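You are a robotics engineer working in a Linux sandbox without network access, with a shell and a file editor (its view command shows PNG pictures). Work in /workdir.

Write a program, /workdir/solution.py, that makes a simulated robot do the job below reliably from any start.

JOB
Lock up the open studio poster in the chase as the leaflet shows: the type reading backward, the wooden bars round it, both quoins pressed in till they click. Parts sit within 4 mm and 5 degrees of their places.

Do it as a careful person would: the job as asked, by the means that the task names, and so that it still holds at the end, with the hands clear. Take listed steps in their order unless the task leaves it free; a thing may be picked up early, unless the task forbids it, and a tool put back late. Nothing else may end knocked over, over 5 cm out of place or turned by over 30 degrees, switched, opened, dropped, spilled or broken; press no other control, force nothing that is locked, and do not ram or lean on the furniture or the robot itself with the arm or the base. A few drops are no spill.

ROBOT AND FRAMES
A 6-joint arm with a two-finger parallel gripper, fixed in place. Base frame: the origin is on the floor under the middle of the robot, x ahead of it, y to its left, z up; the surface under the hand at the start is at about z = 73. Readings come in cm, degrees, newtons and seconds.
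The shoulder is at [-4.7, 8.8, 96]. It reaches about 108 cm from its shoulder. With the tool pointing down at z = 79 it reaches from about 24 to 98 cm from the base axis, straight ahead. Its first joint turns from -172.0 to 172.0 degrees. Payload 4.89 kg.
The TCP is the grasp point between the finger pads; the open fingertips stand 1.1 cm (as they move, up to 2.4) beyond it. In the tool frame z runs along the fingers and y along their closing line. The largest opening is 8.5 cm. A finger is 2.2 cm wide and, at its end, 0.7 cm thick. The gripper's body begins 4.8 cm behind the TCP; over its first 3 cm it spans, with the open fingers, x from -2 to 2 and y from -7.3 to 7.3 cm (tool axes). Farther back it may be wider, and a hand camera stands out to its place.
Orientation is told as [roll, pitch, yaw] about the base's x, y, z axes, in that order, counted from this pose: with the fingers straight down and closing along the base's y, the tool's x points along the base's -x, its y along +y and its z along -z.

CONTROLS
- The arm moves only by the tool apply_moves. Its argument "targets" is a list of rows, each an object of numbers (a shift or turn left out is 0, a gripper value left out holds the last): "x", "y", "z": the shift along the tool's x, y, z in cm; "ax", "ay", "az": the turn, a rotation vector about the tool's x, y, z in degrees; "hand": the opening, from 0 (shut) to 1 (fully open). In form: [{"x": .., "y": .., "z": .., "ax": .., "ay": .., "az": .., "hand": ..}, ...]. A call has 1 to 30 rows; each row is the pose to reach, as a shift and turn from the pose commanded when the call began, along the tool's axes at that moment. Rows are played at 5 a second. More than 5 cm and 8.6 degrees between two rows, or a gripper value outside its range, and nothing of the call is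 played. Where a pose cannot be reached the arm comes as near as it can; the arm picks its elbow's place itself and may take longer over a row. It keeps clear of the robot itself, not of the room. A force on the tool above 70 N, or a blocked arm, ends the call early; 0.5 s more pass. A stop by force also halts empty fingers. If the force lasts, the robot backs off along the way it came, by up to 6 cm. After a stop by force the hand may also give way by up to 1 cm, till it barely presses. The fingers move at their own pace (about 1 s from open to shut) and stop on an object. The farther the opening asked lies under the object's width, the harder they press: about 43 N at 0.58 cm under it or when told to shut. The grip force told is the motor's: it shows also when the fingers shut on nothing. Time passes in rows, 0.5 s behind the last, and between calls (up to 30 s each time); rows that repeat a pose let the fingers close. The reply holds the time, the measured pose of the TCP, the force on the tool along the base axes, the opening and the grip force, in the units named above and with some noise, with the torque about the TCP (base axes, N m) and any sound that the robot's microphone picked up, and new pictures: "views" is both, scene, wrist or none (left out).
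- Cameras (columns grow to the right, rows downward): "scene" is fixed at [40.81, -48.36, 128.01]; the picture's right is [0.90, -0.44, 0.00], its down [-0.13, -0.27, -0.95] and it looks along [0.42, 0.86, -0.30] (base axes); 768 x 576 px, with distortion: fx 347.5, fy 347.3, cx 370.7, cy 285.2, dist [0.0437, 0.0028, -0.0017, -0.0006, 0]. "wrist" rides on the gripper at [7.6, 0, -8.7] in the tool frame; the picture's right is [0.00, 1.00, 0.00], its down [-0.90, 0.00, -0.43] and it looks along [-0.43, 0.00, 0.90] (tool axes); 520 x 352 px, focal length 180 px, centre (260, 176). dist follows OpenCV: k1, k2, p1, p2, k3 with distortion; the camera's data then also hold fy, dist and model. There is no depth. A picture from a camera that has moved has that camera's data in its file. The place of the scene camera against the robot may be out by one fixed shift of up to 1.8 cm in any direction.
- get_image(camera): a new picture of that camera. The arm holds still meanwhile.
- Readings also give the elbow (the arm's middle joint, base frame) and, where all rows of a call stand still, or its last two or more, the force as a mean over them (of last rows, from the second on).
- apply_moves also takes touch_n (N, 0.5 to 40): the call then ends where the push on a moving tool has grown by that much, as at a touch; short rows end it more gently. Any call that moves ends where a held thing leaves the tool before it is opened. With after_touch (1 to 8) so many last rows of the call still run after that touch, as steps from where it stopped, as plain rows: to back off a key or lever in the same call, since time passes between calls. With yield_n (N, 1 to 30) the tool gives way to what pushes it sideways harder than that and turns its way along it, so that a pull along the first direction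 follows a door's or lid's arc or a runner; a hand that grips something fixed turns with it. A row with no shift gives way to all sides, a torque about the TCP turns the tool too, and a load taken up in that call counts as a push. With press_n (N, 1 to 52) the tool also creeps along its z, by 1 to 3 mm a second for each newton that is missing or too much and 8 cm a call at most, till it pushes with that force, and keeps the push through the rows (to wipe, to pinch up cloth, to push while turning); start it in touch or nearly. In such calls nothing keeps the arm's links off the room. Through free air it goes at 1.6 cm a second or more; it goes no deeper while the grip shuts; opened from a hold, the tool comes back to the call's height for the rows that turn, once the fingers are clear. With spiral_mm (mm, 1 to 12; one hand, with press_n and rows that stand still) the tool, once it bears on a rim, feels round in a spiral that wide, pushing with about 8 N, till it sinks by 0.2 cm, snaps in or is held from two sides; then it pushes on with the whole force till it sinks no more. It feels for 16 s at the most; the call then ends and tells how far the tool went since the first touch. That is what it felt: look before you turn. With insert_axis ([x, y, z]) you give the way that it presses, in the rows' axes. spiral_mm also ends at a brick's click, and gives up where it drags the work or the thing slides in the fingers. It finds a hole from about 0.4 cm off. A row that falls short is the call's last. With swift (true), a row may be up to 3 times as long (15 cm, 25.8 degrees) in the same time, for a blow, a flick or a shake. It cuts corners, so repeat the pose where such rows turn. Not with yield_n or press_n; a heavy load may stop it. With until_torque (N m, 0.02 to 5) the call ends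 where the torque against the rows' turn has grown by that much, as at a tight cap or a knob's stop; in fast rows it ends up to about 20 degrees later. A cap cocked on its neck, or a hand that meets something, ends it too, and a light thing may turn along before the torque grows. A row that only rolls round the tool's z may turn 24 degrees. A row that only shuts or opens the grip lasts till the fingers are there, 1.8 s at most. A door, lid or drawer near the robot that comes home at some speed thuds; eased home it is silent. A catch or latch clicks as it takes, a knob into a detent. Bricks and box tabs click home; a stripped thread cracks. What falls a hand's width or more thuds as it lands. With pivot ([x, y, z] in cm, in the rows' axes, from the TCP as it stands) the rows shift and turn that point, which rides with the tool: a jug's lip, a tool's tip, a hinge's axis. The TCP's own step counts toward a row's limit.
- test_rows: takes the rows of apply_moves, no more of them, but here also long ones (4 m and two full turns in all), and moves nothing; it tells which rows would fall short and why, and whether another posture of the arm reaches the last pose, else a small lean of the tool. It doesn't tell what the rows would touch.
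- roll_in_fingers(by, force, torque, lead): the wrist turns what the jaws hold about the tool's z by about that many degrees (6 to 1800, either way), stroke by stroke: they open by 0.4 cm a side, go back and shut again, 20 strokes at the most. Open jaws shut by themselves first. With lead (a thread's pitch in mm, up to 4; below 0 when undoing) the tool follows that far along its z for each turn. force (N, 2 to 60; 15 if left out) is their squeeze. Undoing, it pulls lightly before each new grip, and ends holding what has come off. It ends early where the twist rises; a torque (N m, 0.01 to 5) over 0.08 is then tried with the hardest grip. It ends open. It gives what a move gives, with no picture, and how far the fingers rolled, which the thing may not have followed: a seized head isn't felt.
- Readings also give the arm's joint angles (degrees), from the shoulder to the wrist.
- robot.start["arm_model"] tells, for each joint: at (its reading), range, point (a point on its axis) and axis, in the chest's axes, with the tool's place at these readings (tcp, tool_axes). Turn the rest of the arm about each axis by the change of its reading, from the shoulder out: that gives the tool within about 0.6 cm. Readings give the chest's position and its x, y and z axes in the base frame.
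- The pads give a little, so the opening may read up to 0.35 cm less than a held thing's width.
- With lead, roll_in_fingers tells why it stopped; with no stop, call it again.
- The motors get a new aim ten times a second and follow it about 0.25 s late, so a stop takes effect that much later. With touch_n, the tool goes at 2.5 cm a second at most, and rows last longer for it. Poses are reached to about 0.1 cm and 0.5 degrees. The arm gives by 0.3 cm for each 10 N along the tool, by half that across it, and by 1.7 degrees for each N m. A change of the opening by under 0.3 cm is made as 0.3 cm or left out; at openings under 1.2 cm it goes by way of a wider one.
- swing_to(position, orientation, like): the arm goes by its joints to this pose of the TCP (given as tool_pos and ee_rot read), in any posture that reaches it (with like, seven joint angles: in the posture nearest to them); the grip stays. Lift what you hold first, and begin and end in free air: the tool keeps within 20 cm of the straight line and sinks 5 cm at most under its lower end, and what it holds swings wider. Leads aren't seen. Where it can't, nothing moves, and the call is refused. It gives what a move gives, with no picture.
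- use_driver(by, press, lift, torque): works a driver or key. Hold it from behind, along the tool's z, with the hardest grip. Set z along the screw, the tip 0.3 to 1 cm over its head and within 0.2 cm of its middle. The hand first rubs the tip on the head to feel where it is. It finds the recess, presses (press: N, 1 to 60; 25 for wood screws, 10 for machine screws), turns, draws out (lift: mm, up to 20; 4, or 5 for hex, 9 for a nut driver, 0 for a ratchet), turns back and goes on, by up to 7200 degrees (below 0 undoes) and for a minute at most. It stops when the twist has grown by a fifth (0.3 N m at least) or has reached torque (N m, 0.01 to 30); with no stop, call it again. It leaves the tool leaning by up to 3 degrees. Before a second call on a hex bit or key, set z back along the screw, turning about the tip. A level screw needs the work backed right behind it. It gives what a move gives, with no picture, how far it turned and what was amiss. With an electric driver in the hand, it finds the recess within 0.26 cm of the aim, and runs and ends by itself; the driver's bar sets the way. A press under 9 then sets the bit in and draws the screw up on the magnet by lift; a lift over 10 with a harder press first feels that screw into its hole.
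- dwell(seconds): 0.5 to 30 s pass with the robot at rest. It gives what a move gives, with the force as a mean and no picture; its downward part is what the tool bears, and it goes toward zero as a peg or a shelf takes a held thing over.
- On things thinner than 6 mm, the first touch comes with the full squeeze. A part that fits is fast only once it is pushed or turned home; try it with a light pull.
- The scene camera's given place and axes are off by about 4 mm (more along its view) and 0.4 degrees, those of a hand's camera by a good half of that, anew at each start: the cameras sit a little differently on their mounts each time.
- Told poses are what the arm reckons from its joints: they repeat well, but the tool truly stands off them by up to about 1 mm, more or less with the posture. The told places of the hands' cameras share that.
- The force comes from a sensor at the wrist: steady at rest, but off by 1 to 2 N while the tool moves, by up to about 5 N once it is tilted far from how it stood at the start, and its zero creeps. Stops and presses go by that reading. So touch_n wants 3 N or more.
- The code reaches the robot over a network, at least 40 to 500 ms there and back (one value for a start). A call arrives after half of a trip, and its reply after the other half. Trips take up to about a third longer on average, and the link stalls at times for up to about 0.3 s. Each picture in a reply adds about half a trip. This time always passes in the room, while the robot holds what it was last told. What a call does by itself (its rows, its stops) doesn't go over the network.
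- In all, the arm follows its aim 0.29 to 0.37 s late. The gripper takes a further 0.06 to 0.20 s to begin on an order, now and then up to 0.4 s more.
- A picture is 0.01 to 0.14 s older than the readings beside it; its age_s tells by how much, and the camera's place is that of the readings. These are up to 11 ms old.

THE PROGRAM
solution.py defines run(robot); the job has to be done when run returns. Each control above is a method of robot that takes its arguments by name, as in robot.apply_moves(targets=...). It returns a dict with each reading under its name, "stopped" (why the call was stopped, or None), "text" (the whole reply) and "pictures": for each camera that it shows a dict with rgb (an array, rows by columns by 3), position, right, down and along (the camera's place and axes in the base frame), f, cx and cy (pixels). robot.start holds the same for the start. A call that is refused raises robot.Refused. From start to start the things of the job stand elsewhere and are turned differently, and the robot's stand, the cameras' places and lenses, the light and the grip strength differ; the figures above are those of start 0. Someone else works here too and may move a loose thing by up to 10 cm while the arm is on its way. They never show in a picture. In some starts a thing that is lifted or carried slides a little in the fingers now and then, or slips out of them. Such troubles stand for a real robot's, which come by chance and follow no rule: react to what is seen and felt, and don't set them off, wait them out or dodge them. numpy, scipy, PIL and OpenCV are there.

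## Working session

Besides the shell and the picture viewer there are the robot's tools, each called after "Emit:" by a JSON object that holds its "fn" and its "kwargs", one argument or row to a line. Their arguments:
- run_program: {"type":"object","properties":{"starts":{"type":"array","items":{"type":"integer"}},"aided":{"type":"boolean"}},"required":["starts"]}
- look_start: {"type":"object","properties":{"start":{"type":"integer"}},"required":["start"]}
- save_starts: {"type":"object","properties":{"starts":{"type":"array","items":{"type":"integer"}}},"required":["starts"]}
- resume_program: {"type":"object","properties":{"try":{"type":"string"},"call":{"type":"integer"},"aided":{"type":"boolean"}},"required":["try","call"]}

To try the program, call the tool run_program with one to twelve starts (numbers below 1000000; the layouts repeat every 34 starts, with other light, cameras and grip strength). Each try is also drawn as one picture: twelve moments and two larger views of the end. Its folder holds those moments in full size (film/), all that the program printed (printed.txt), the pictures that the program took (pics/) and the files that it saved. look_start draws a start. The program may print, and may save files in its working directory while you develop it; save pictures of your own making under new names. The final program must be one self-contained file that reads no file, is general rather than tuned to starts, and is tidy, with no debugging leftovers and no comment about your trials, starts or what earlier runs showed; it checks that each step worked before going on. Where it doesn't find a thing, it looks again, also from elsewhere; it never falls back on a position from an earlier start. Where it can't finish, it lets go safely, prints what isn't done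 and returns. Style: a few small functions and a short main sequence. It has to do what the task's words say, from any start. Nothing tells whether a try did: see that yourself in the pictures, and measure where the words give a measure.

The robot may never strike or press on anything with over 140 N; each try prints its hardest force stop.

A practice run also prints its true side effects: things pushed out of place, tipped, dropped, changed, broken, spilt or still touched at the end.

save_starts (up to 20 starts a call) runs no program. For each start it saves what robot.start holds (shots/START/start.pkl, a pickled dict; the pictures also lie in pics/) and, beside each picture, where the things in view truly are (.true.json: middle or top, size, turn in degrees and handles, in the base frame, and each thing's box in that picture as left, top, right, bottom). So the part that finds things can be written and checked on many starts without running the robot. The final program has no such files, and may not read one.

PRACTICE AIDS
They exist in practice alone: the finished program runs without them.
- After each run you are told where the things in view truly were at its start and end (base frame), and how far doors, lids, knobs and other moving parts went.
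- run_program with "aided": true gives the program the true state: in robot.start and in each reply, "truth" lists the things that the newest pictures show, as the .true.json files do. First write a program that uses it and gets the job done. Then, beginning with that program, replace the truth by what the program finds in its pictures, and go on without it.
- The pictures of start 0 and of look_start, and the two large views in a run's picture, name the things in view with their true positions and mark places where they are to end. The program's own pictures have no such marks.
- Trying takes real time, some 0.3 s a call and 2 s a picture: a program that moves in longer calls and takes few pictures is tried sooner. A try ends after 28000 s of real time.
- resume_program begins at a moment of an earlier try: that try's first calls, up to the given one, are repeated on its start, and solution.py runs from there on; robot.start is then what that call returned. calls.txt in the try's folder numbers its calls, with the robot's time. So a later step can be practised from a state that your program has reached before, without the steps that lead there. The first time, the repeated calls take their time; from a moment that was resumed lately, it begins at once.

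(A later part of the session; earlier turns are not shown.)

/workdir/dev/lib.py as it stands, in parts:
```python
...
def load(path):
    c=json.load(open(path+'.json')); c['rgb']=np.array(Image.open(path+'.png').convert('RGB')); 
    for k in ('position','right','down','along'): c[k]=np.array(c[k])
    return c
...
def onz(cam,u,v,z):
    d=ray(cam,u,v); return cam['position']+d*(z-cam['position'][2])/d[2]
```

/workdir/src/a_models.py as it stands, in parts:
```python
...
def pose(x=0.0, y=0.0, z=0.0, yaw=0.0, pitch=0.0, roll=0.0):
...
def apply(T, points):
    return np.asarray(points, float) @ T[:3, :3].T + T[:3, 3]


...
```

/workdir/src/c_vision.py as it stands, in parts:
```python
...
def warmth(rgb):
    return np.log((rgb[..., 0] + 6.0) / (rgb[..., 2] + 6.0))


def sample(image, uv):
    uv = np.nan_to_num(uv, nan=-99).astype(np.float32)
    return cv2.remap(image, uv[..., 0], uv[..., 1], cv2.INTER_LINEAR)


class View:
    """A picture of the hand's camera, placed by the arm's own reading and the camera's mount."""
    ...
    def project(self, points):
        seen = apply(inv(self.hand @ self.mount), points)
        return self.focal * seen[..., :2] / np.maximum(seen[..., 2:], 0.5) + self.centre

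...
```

```bash
cd /workdir; cat dev/survey_main.py dev/shim.py dev/lib.py dev/mont.py; ls runs runs/008_start1 runs/008_start1/pics; nproc; free -g
```

```text
def look_at(arm, mount, point, distance, yaw=None, pitches=(5, -5, -15, -25, -35)):
    yaw = bearing(point) + 10 if yaw is None else yaw
    for pitch in pitches:
        hand = pose(*point, yaw, pitch) @ pose(pitch=-8) @ pose(z=distance) @ pose(pitch=8) @ pose(7.6, 0, -8.7)
        if reachable(hand):
            arm.travel(hand, min(hand[2,3], 82), OPEN, hold=1, views="wrist")
            return View(arm, mount)

def run(robot):
    arm = Arm(robot); mount = NOMINAL_MOUNT
    b = table_bearing(robot.start["pictures"]["scene"])
    p = apply(pose(*BASE_AXIS, 73, b), [60, 0, 0])
    v = look_at(arm, mount, p, 36, b)
    chase, score = spot_chase(v, 73.0)
    chase, share = fit_chase([v], chase, False)
    dbg("bearing", b, unpose(chase), score, share)
    arm.travel(chase @ pose(z=4, yaw=90), 82, 0)
    arm.feel(chase @ pose(z=1.5, yaw=90))
    chase[2, 3] = arm.hand[2, 3] - tip_length(0)
    views = []
    for turn, pitch, x, d in ((-50, 0, -4, 20), (25, 15, 0, 17), (70, -10, 5, 20), (115, 10, -5, 17), (160, -10, 0, 20), (215, 15, 3, 17)):
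        views.append(look_at(arm, mount, apply(chase, [x, 0, 0]), d, unpose(chase)[3] + turn, [pitch]))
    views = [v for v in views if v]
    chase, share = fit_chase(views, chase, True)
    mount = views[0].mount
    dbg("chase", unpose(chase), share, unpose(inv(NOMINAL_MOUNT) @ mount), len(views))
    for x, y in ((-38, -8), (-38, 18), (0, 12), (38, 16), (38, -8), (0, -12)):
        v = look_at(arm, mount, apply(chase, [x, y, 0]), 27)
        dbg(x, y, v and unpose(v.hand))
    _pk.dump((chase, mount), open("cal.pkl", "wb"))


# ================= DEV SHIM
import pickle as _pk, time as _tm, traceback as _tb
class _Log:
    def __init__(s, r):
        s._r = r; s.start = r.start; s.Refused = r.Refused; s.log = [("start", {}, r.start)]
    def __getattr__(s, name):
        def call(**kw):
            o = getattr(s._r, name)(**kw); s.log.append((name, kw, o)); return o
        return call
def dbg(*a):
    print(f"[{len(_L.log)-1} {_L.log[-1][2].get('time_s')}]", *[np.round(x, 2) if isinstance(x, (np.ndarray, float)) else x for x in a])
_run = run
def run(robot):
    global _L
    _L = _Log(robot); t = _tm.process_time()
    try:
        _run(_L)
    except Exception:
        print(_tb.format_exc()[-1500:])
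    finally:
        _pk.dump([(n, k, {a: b for a, b in o.items()}) for n, k, o in _L.log], open("log.pkl", "wb"))
        print("cpu", round(_tm.process_time() - t))
import numpy as np, cv2, json, pickle
from PIL import Image
def project(cam,P):
    P=np.asarray(P,float); d=P-np.asarray(cam['position'])
    z=d@np.asarray(cam['along']); zz=np.where(z>1e-3,z,np.nan)
    x=d@np.asarray(cam['right'])/zz; y=d@np.asarray(cam['down'])/zz
    if cam.get('dist') is not None:
        k1,k2,p1,p2,k3=cam['dist']; r2=x*x+y*y; g=1+k1*r2+k2*r2**2+k3*r2**3
        x,y=x*g+2*p1*x*y+p2*(r2+2*x*x), y*g+p1*(r2+2*y*y)+2*p2*x*y
    return np.stack([cam['f']*x+cam['cx'],cam.get('fy',cam['f'])*y+cam['cy']],-1)
def ortho(cam,c,yaw,w,h,res,z):
    """image up = direction yaw; image right = yaw-90"""
    a=np.radians(yaw); up=np.array([np.cos(a),np.sin(a)]); rt=np.array([np.sin(a),-np.cos(a)])
    u=(np.arange(int(w/res))+.5)*res-w/2; v=h/2-(np.arange(int(h/res))+.5)*res
    U,V=np.meshgrid(u,v); P=np.dstack([c[0]+U*rt[0]+V*up[0],c[1]+U*rt[1]+V*up[1],np.full(U.shape,z)])
    p=np.nan_to_num(project(cam,P),nan=-10).astype(np.float32)
    return cv2.remap(cam['rgb'],p[...,0],p[...,1],cv2.INTER_CUBIC)
def load(path):
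    c=json.load(open(path+'.json')); c['rgb']=np.array(Image.open(path+'.png').convert('RGB')); 
    for k in ('position','right','down','along'): c[k]=np.array(c[k])
    return c
def ray(cam,u,v):
    d=cam['right']*(u-cam['cx'])/cam['f']+cam['down']*(v-cam['cy'])/cam['f']+cam['along']; return d/np.linalg.norm(d)
def tri(obs):
    A=np.zeros((3,3));b=np.zeros(3)
    for cam,u,v in obs:
        d=ray(cam,u,v);M=np.eye(3)-np.outer(d,d);A+=M;b+=M@cam['position']
    return np.linalg.solve(A,b)
def onz(cam,u,v,z):
    d=ray(cam,u,v); return cam['position']+d*(z-cam['position'][2])/d[2]
import sys,glob,numpy as np
from PIL import Image,ImageDraw
def mont(files,out,cols=2,scale=1.5,rot=0):
    ims=[]
    for f in files:
        im=Image.open(f).convert('RGB').rotate(rot); im=im.resize((int(im.width*scale),int(im.height*scale)),Image.BICUBIC)
        ImageDraw.Draw(im).text((3,3),f.split('/')[-1],fill=(255,255,0)); ims.append(im)
    w=max(i.width for i in ims);h=max(i.height for i in ims)
    S=Image.new('RGB',(w*cols,h*((len(ims)+cols-1)//cols)))
    for k,i in enumerate(ims): S.paste(i,(k%cols*w,k//cols*h))
    S.save(out)
if __name__=='__main__':
    mont(sys.argv[5:],sys.argv[1],int(sys.argv[2]),float(sys.argv[3]),int(sys.argv[4]))
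runs:
002_start1
003_start0
004_start0
005_start0
006_start0
007_start0
008_start1
008_start11
008_start16
008_start18
008_start3
008_start5
008_start9

runs/008_start1:
cal.pkl
calls.txt
film
film.png
log.pkl
pics
printed.txt
solution.py

runs/008_start1/pics:
000_scene.json
000_scene.png
000_wrist.json
000_wrist.png
001_wrist.json
001_wrist.png
007_wrist.json
007_wrist.png
009_wrist.json
009_wrist.png
011_wrist.json
011_wrist.png
013_wrist.json
013_wrist.png
015_wrist.json
015_wrist.png
017_wrist.json
017_wrist.png
019_wrist.json
019_wrist.png
021_wrist.json
021_wrist.png
022_wrist.json
022_wrist.png
024_wrist.json
024_wrist.png
025_wrist.json
025_wrist.png
027_wrist.json
027_wrist.png
2
               total        used        free      shared  buff/cache   available
Mem:               3           0           3           0           0           3
Swap:              0           0           0
```

```bash
cd /workdir; python dev/mont.py /tmp/m.png 2 1.5 0 runs/008_start1/pics/0{19,21,22,24,25,27}_wrist.png; cat runs/008_start1/printed.txt; cat runs/008_start1/calls.txt | cut -c1-150 | head -40; python -c "
import pickle
L=pickle.load(open('runs/008_start1/log.pkl','rb'))
print(len(L)); o=L[-1][2]; print(o.keys()); print(o['text']); print(o.get('truth'))"
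```

```text
[1 2.5] bearing 50.92 [ 46.19  52.27  73.6  -44.96  -0.     0.  ] 0.82415104 0.63
[13 29.9] chase [ 46.33  52.72  73.62 -44.7   -0.     0.  ] 0.75 [ 0.06  0.2   0.41 -0.29  0.13 -0.35] 6
[15 34.3] -38 -8 [14.24 79.09 91.23 83.8   4.8  -0.2 ]
[16 36.6] -38 18 [ 31.77  91.33  92.05  76.2  -14.9    0.  ]
[17 39.6] 0 12 [58.18 65.45 91.27 51.7   5.    0.  ]
[18 42.8] 38 16 [86.63 38.41 91.95 26.6  -5.2   0.1 ]
[19 45.1] 38 -8 [72.9  21.82 91.29 16.4   4.8   0.  ]
[20 48.3] 0 -12 [41.36 48.35 91.26 49.9   5.1  -0.2 ]
cpu 1
1 2.5 s apply_moves
2 4.6 s apply_moves
3 5.8 s apply_moves
4 9.1 s apply_moves
5 10.4 s apply_moves
6 14.9 s apply_moves
7 18.0 s apply_moves
8 19.0 s apply_moves
9 21.4 s apply_moves
10 23.8 s apply_moves
11 24.9 s apply_moves
12 27.2 s apply_moves
13 29.9 s apply_moves
14 31.2 s apply_moves
15 34.3 s apply_moves
16 36.6 s apply_moves
17 39.6 s apply_moves
18 42.8 s apply_moves
19 45.1 s apply_moves
20 48.3 s apply_moves
21
dict_keys(['stopped', 'text', 'time_s', 'tool_pos', 'ee_rot', 'force', 'wrist_torque', 'gripper_width', 'grasp_force', 'joint angles', 'elbow', "joints allow a turn about the tool's z of", 'chest position', 'chest axes', 'truth', 'pictures'])
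time_s: 48.3
tool_pos: [41.36, 48.35, 91.26]
ee_rot: [-0.2, 5.1, 49.9]
force: [0.9, -0.7, -0.2]
wrist_torque: [0.08, 0.17, 0.0]
gripper_width: 8.48
grasp_force: 0.0
joint angles: [41.3, 22.6, 0.0, 96.4, 113.9, 91.0, -8.6]
elbow: [17.79, 11.31, 135.22]
joints allow a turn about the tool's z of: [180.0, -160.0]
chest position: [-0.0, 0.0, 95.99]
chest axes: [[1.0, 0.0001, 0.0], [-0.0001, 1.0, 0.0], [0.0, 0.0, 1.0]]
[{'name': 'long furniture bar', 'centre': [64.6, 43.7, 73.8], 'size': [20.8, 2.0, 1.6], 'yaw': 53.0, 'tilt': 0, 'foot_top_z': [73.0, 74.6]}, {'name': 'star type block', 'centre': [30.4, 84.5, 74.2], 'size': [3.0, 5.0, 2.3], 'yaw': 120.0, 'tilt': 0, 'foot_top_z': [73.0, 75.3]}, {'name': 'letter o type block', 'centre': [34.6, 79.3, 74.2], 'size': [4.2, 5.0, 2.3], 'yaw': 153.0, 'tilt': 0, 'foot_top_z': [73.0, 75.3]}, {'name': 'letter p type block', 'centre': [17.0, 72.6, 74.2], 'size': [3.2, 5.0, 2.3], 'yaw': -62.0, 'tilt': 0, 'foot_top_z': [73.0, 75.3]}, {'name': 'letter e type block', 'centre': [31.0, 45.0, 74.2], 'size': [2.8, 5.0, 2.3], 'yaw': 101.0, 'tilt': 0, 'foot_top_z': [73.0, 75.3]}, {'name': 'letter n type block', 'centre': [56.6, 66.2, 74.2], 'size': [4.6, 5.0, 2.3], 'yaw': 136.0, 'tilt': 0, 'foot_top_z': [73.0, 75.3]}, {'name': 'star type block', 'centre': [29.8, 72.9, 74.2], 'size': [3.0, 5.0, 2.3], 'yaw': 57.0, 'tilt': 0, 'foot_top_z': [73.0, 75.3]}, {'name': 'thin reglet', 'centre': [65.6, 37.6, 73.8], 'size': [20.8, 1.2, 1.6], 'yaw': 45.0, 'tilt': 0, 'foot_top_z': [73.0, 74.6]}, {'name': 'letter s type block', 'centre': [18.9, 62.8, 74.2], 'size': [3.4, 5.0, 2.3], 'yaw': 109.0, 'tilt': 0, 'foot_top_z': [73.0, 75.3]}, {'name': 'letter t type block', 'centre': [3.2, 73.1, 74.2], 'size': [3.6, 5.0, 2.3], 'yaw': 61.0, 'tilt': 0, 'foot_top_z': [73.0, 75.3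]}, {'name': 'letter u type block', 'centre': [32.6, 97.7, 74.2], 'size': [3.8, 5.0, 2.3], 'yaw': -60.0, 'tilt': 0, 'foot_top_z': [73.0, 75.3]}, {'name': 'letter d type block', 'centre': [22.2, 82.3, 74.2], 'size': [4.0, 5.0, 2.3], 'yaw': 133.0, 'tilt': 0, 'foot_top_z': [73.0, 75.3]}, {'name': 'letter i type block', 'centre': [37.4, 68.6, 74.2], 'size': [1.8, 5.0, 2.3], 'yaw': 136.0, 'tilt': 0, 'foot_top_z': [73.0, 75.3]}, {'name': 'letter o type block', 'centre': [40.5, 94.1, 74.2], 'size': [4.2, 5.0, 2.3], 'yaw': -36.0, 'tilt': 0, 'foot_top_z': [73.0, 75.3]}, {'name': 'long furniture bar', 'centre': [70.1, 35.1, 73.8], 'size': [20.8, 2.0, 1.6], 'yaw': 54.0, 'tilt': 0, 'foot_top_z': [73.0, 74.6]}, {'name': 'side stick', 'centre': [84.1, 31.2, 73.8], 'size': [16.8, 1.6, 1.6], 'yaw': 108.0, 'tilt': 0, 'foot_top_z': [73.0, 74.6]}]
```

View /tmp/m.png

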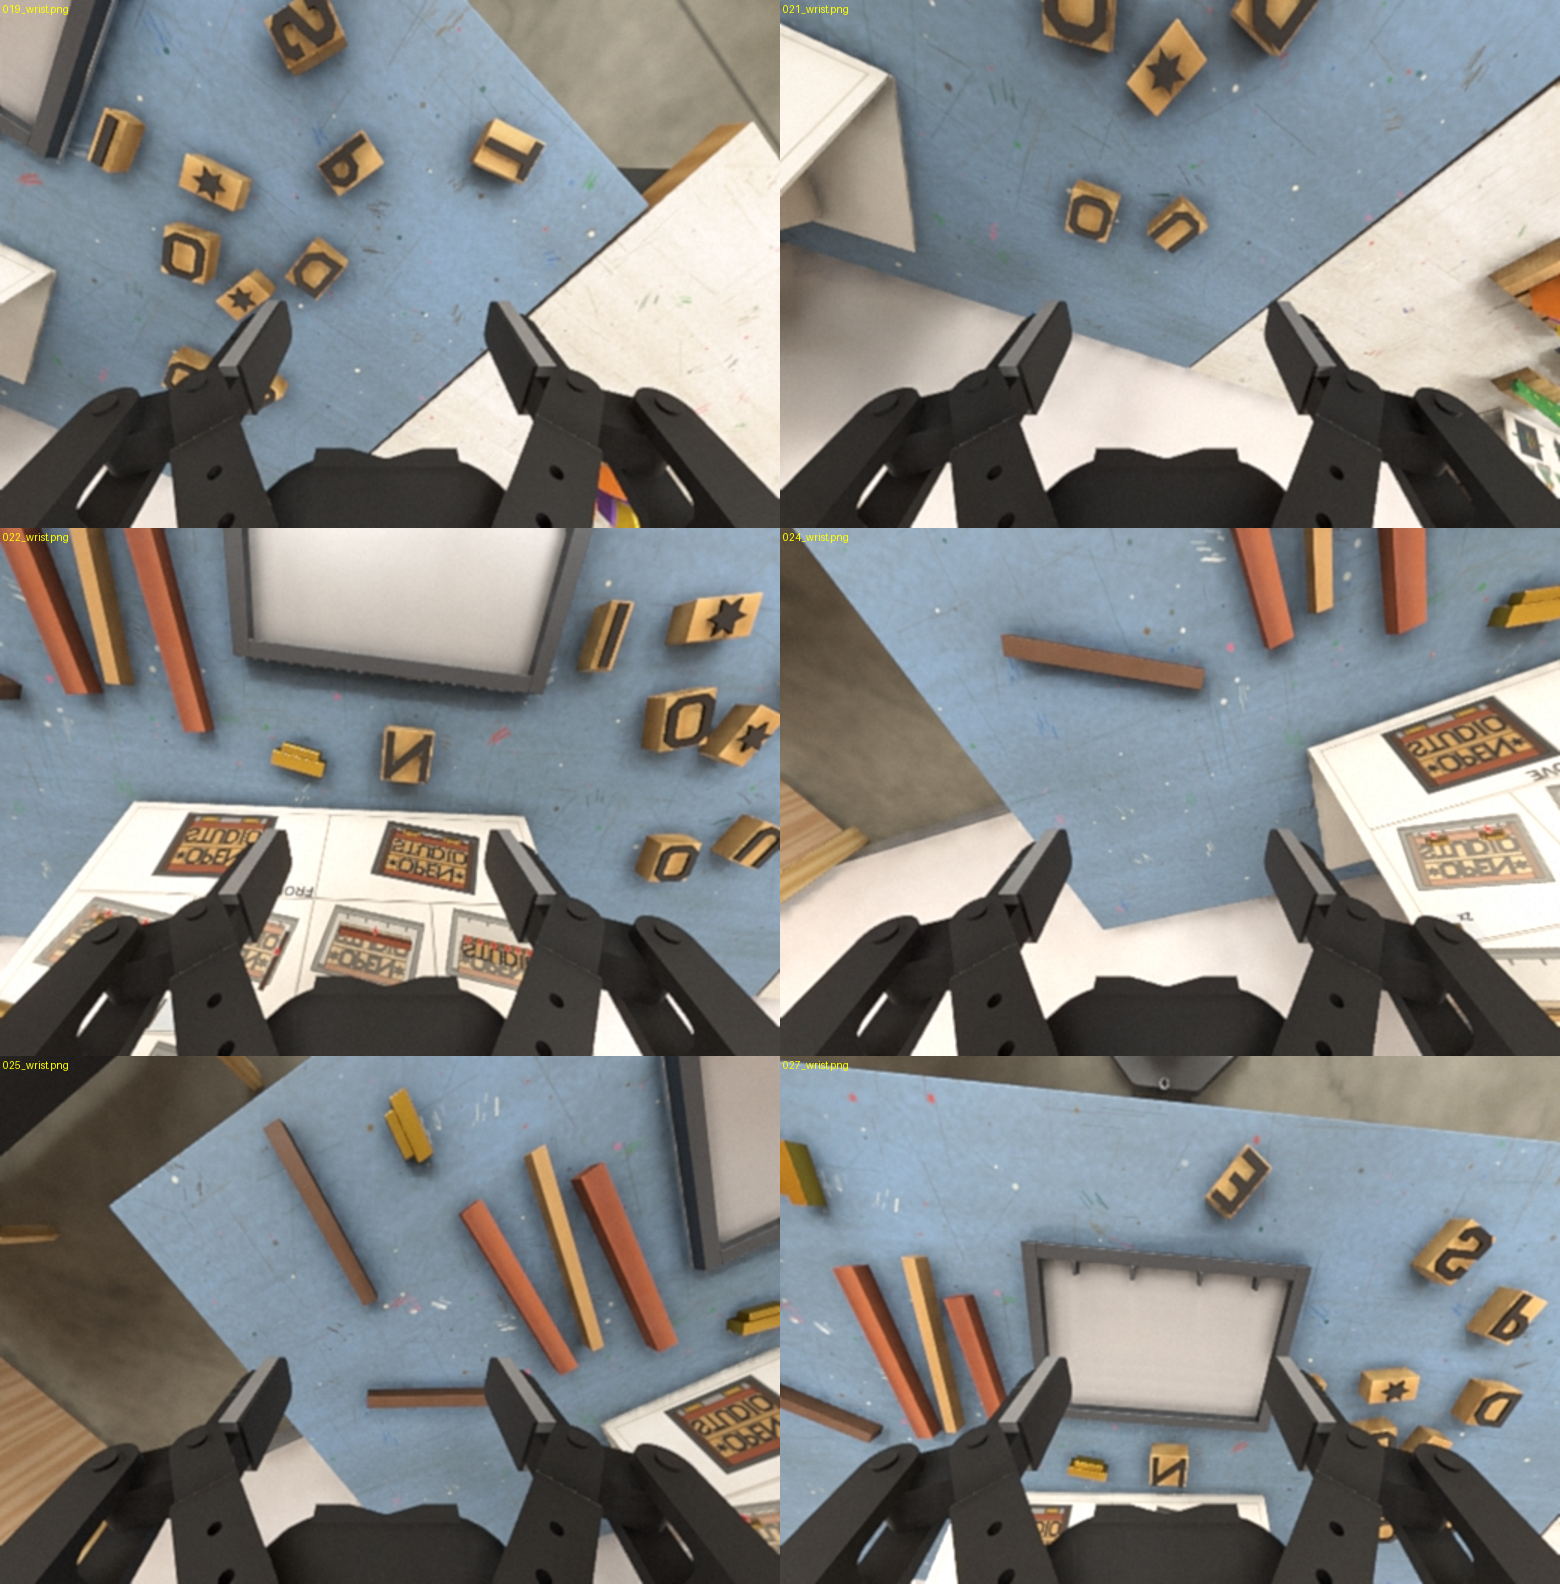

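View /workdir/start0/pics/000_scene.png

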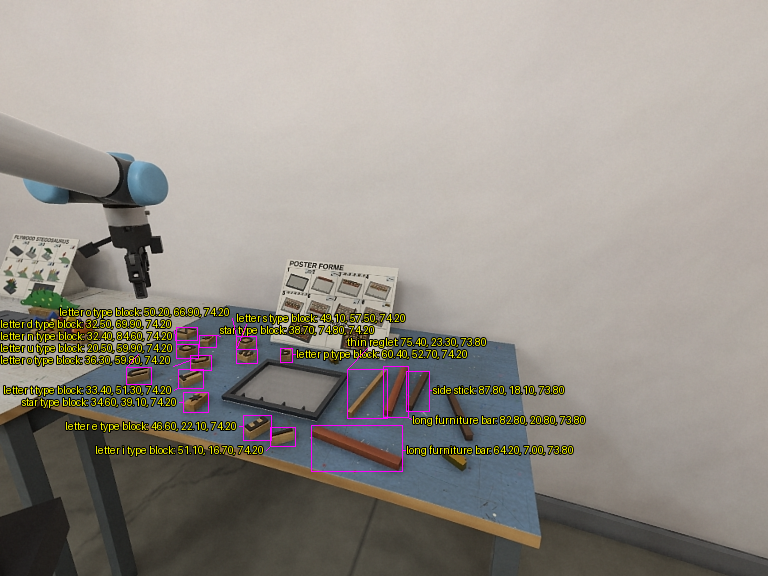

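```bash
cd /workdir; cat > dev/off.py <<'E'
import pickle,glob,sys,types,numpy as np,cv2
def lib(*files):
    g={}
    exec(compile("".join(open('/workdir/src/'+f).read() for f in files),'lib','exec'),g); return g
class FakeArm:
    def __init__(s,g,reply): s.reply=reply; s.hand=g['pose'](*reply['tool_pos'],*reply['ee_rot'][::-1]); s.opening=reply['gripper_width']
def runs(pat): return sorted(glob.glob('/workdir/runs/'+pat))
def log(run): return pickle.load(open(run+'/log.pkl','rb'))
E
cat > dev/col.py <<'E'
from off import *
globals().update(lib('a_models.py','b_arm.py','c_vision.py')); G=globals()
import collections
for run in runs('008_*'):
    L=log(run); chase,mount=pickle.load(open(run+'/cal.pkl','rb'))
    vs=[View(FakeArm(G,o),mount) for n,k,o in L[1:] if 'wrist' in o.get('pictures',{})]
    truth=L[-1][2]['truth']; S=collections.defaultdict(list); tabs=[]
    for v in vs[-6:]:
        lg=np.log(v.rgb+6); w=warmth(v.rgb); m=(v.free>0)&(v.rgb.sum(2)>120)
        blue=m&(w<np.percentile(w[m],15)+0.08); tab=np.median(lg[blue],0); tabs.append(np.exp(tab))
        def f(P):
            uv=v.project(P)[None]; ok=sample(v.free,uv)[0]>.99; c=sample(lg,uv)[0][ok]-tab
            return np.c_[c[:,0]-c[:,1],c[:,1]-c[:,2],c.mean(1)]
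        for t in truth:
            T=pose(*t['centre'][:2],73,t['yaw']); n=t['name']
            if 'star' in n: S['wood']+=list(f(apply(T,[(x,y,2) for x in(-.8,.8) for y in(-1.8,1.8)]))); S['glyph']+=list(f(apply(T,[(0,0,2.3)])))
            elif 'letter' not in n: S[n]+=list(f(apply(T,[(x,0,1.6) for x in np.arange(-7,7.1,1)])))
        S['bed']+=list(f(apply(chase,[(x,y,0) for x in(-6,0,6) for y in(-3,3)])))
        S['wall']+=list(f(apply(chase,[(x,y,1.2) for x in(-6,0,6) for y in(-9.2,9.2)])))
        b=(w>tab[0]-tab[2]+1.7)&(v.free>0); c=lg[b]-tab; S['brass?']+=list(np.c_[c[:,0]-c[:,1],c[:,1]-c[:,2],c.mean(1)])
    print(run[-8:],'table',np.round(np.mean(tabs,0)),np.round(np.std(tabs,0)))
    for n,c in S.items():
        if len(c): p=np.percentile(c,[10,50,90],axis=0); print('  %-18s'%n,' | '.join('%5.2f %5.2f %5.2f'%tuple(p[:,i]) for i in range(3)))
E
cd dev; python col.py
```

```text
8_start1 table [137. 156. 171.] [ 9. 10. 11.]
  long furniture bar  0.65  0.68  0.71 |  0.40  0.44  0.49 | -0.38 -0.29 -0.22
  wood                0.36  0.40  0.42 |  0.56  0.59  0.62 | -0.07  0.04  0.17
  glyph               0.21  0.23  0.25 |  0.15  0.16  0.19 | -0.79 -0.74 -0.68
  thin reglet         0.38  0.39  0.39 |  0.52  0.54  0.56 |  0.02  0.05  0.09
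  side stick          0.43  0.45  0.47 |  0.33  0.36  0.39 | -0.46 -0.44 -0.39
  bed                 0.16  0.18  0.19 |  0.12  0.14  0.15 |  0.16  0.20  0.40
  wall                0.15  0.16  0.16 |  0.10  0.11  0.12 | -0.58 -0.52 -0.46
  brass?              0.45  0.53  0.78 |  1.02  1.24  1.45 | -1.00 -0.54 -0.39
_start11 table [117. 136. 153.] [4. 5. 6.]
  long furniture bar  0.69  0.72  0.74 |  0.41  0.44  0.48 | -0.38 -0.30 -0.26
  wood                0.38  0.41  0.42 |  0.57  0.58  0.63 | -0.03  0.02  0.09
  glyph               0.22  0.24  0.25 |  0.16  0.17  0.20 | -0.89 -0.82 -0.74
  thin reglet         0.40  0.40  0.41 |  0.54  0.55  0.56 |  0.09  0.12  0.14
  side stick          0.45  0.46  0.47 |  0.35  0.37  0.39 | -0.46 -0.43 -0.39
  bed                 0.18  0.19  0.22 |  0.13  0.14  0.16 |  0.17  0.23  0.24
  wall                0.16  0.16  0.17 |  0.10  0.11  0.12 | -0.55 -0.51 -0.50
  brass?              0.47  0.50  0.52 |  1.21  1.24  1.37 | -0.76 -0.50 -0.47
_start16 table [130. 145. 157.] [4. 5. 5.]
  long furniture bar  0.65  0.69  0.71 |  0.42  0.45  0.49 | -0.39 -0.30 -0.22
  wood                0.36  0.40  0.41 |  0.58  0.61  0.64 | -0.03  0.04  0.13
  glyph               0.22  0.24  0.25 |  0.16  0.17  0.21 | -0.86 -0.78 -0.71
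  thin reglet         0.37  0.39  0.39 |  0.50  0.55  0.57 |  0.04  0.06  0.08
  side stick          0.41  0.46  0.47 |  0.32  0.36  0.40 | -0.46 -0.41 -0.32
  bed                 0.15  0.18  0.20 |  0.13  0.15  0.16 |  0.19  0.24  0.37
  wall                0.15  0.16  0.16 |  0.10  0.12  0.12 | -0.53 -0.50 -0.48
  brass?              0.43  0.47  0.53 |  1.24  1.28  1.43 | -1.37 -0.48 -0.44
_start18 table [162. 188. 212.] [6. 7. 9.]
  long furniture bar  0.66  0.69  0.71 |  0.40  0.43  0.48 | -0.35 -0.27 -0.21
  wood                0.25  0.39  0.42 |  0.54  0.57  0.61 | -0.13 -0.00  0.11
  glyph               0.22  0.22  0.22 |  0.15  0.15  0.16 | -0.70 -0.70 -0.70
  thin reglet         0.23  0.34  0.37 |  0.49  0.53  0.55 |  0.03  0.05  0.12
  side stick          0.44  0.45  0.46 |  0.33  0.36  0.38 | -0.45 -0.39 -0.35
  bed                 0.14  0.19  0.21 |  0.11  0.15  0.17 |  0.15  0.18  0.31
  wall                0.15  0.16  0.18 |  0.10  0.11  0.12 | -0.60 -0.53 -0.48
  brass?              0.48  0.49  0.55 |  1.23  1.25  1.70 | -1.62 -0.51 -0.48
8_start3 table [139. 155. 165.] [7. 8. 8.]
  long furniture bar  0.64  0.67  0.69 |  0.39  0.44  0.48 | -0.29 -0.24 -0.21
  wood                0.37  0.40  0.42 |  0.58  0.61  0.63 | -0.09  0.02  0.11
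  glyph               0.22  0.23  0.23 |  0.17  0.18  0.20 | -0.86 -0.72 -0.66
  thin reglet         0.36  0.38  0.39 |  0.51  0.54  0.56 |  0.00  0.10  0.15
  side stick          0.42  0.45  0.46 |  0.33  0.36  0.39 | -0.43 -0.39 -0.34
  bed                 0.15  0.17  0.20 |  0.13  0.15  0.16 |  0.22  0.25  0.38
  wall                0.15  0.15  0.16 |  0.10  0.11  0.12 | -0.51 -0.49 -0.46
  brass?              0.41  0.67  0.79 |  1.01  1.12  1.39 | -0.84 -0.49 -0.41
8_start5 table [122. 158. 190.] [6. 7. 8.]
  long furniture bar  0.67  0.71  0.73 |  0.38  0.44  0.47 | -0.37 -0.28 -0.21
  wood                0.39  0.41  0.43 |  0.54  0.56  0.60 | -0.04  0.06  0.13
  glyph               0.22  0.23  0.23 |  0.16  0.16  0.17 | -0.79 -0.77 -0.75
  thin reglet         0.39  0.40  0.41 |  0.50  0.51  0.53 |  0.01  0.04  0.12
  side stick          0.44  0.46  0.47 |  0.33  0.35  0.37 | -0.52 -0.44 -0.37
  bed                 0.17  0.19  0.22 |  0.13  0.14  0.16 |  0.17  0.20  0.42
  wall                0.16  0.17  0.17 |  0.09  0.10  0.10 | -0.56 -0.54 -0.45
  brass?              0.46  0.51  0.53 |  1.20  1.23  1.41 | -0.85 -0.57 -0.47
8_start9 table [134. 153. 166.] [10. 11. 13.]
  long furniture bar  0.66  0.69  0.72 |  0.39  0.43  0.47 | -0.35 -0.28 -0.22
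  wood                0.37  0.40  0.42 |  0.55  0.58  0.62 | -0.08  0.03  0.11
  glyph               0.21  0.22  0.24 |  0.15  0.16  0.17 | -0.77 -0.74 -0.60
  thin reglet         0.38  0.39  0.40 |  0.51  0.53  0.55 | -0.01  0.06  0.11
  side stick          0.43  0.46  0.47 |  0.34  0.37  0.40 | -0.45 -0.40 -0.36
  bed                 0.18  0.19  0.19 |  0.13  0.13  0.16 |  0.21  0.26  0.29
  wall                0.15  0.16  0.17 |  0.08  0.10  0.12 | -0.51 -0.49 -0.46
  brass?              0.42  0.53  0.69 |  1.22  1.30  1.56 | -2.23 -1.78 -0.37
```

```bash
cd /workdir; grep -rh -i "quoin" runs/*/printed.txt shots/*/*.json shots/*/pics/*.true.json 2>/dev/null | head -3 | cut -c1-300; python - <<'E'
import pickle,glob
seen=set()
for f in glob.glob('runs/*/log.pkl'):
    try: L=pickle.load(open(f,'rb'))
    except Exception as e: print(f,e); continue
    for e in L:
        o=e[-1]
        for t in (o.get('truth') or []):
            if 'quoin' in t['name'] and str(t) not in seen: seen.add(str(t)); print(f[5:16],t)
E
python dev/mont.py /tmp/m.png 3 1.0 0 runs/004_start0/pics/0{18,19,20,21,22,23,24,25,26,27}_wrist.png 2>&1 | tail -1; ls runs/004_start0/pics | tr '\n' ' '
```

```text
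FileNotFoundError: [Errno 2] No such file or directory: 'runs/004_start0/pics/019_wrist.png'
000_scene.json 000_scene.png 000_wrist.json 000_wrist.png 003_wrist.json 003_wrist.png 005_wrist.json 005_wrist.png 006_wrist.json 006_wrist.png 007_wrist.json 007_wrist.png 009_wrist.json 009_wrist.png 010_wrist.json 010_wrist.png 011_wrist.json 011_wrist.png 013_wrist.json 013_wrist.png 014_wrist.json 014_wrist.png 015_wrist.json 015_wrist.png 018_wrist.json 018_wrist.png 020_wrist.json 020_wrist.png 021_wrist.json 021_wrist.png 023_wrist.json 023_wrist.png 024_wrist.json 024_wrist.png 026_wrist.json 026_wrist.png 027_wrist.json 027_wrist.png 
```

```bash
cd /workdir; python - <<'E'
import sys; sys.path.insert(0,'dev')
from lib import *
ims=[]
for n in (18,20,21,23,24,26,27):
    c=load('runs/004_start0/pics/%03d_wrist'%n); rgb=c['rgb'].astype(float)
    m=(np.log((rgb[...,1]+6)/(rgb[...,2]+6))>0.8).astype(np.uint8)
    k,lab,st,ce=cv2.connectedComponentsWithStats(m); i=1+st[1:,4].argmax(); x,y=ce[i]
    ims.append(cv2.resize(cv2.getRectSubPix(c['rgb'],(130,130),(x,y)),None,fx=3,fy=3,interpolation=cv2.INTER_CUBIC)); print(n,np.round(c['position'],1),np.round(c['along'],2),np.round(onz(c,x,y,73.8),1))
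ims.append(0*ims[0]); Image.fromarray(np.vstack([np.hstack(ims[:4]),np.hstack(ims[4:])])).save('/tmp/m.png')
E
grep -il quoin -r runs shots start0 --include=*.txt --include=*.json | head
```

```text
18 [69.3 41.4 87.6] [ 0.3  0.3 -0.9] [73.  43.9 73.8]
20 [67.7 45.3 87.7] [ 0.43  0.   -0.9 ] [73.  44.  73.8]
21 [69.3 49.3 87.6] [ 0.3 -0.3 -0.9] [72.9 44.  73.8]
23 [73.2 39.8 87.7] [ 0.    0.43 -0.9 ] [73.  43.9 73.8]
24 [62.7 45.4 83.6] [ 0.77 -0.   -0.64] [72.9 43.9 73.8]
26 [73.2 34.8 83.6] [ 0.    0.77 -0.64] [73.  43.7 73.8]
27 [65.8 52.8 83.6] [ 0.55 -0.55 -0.63] [73.  44.2 73.8]
```

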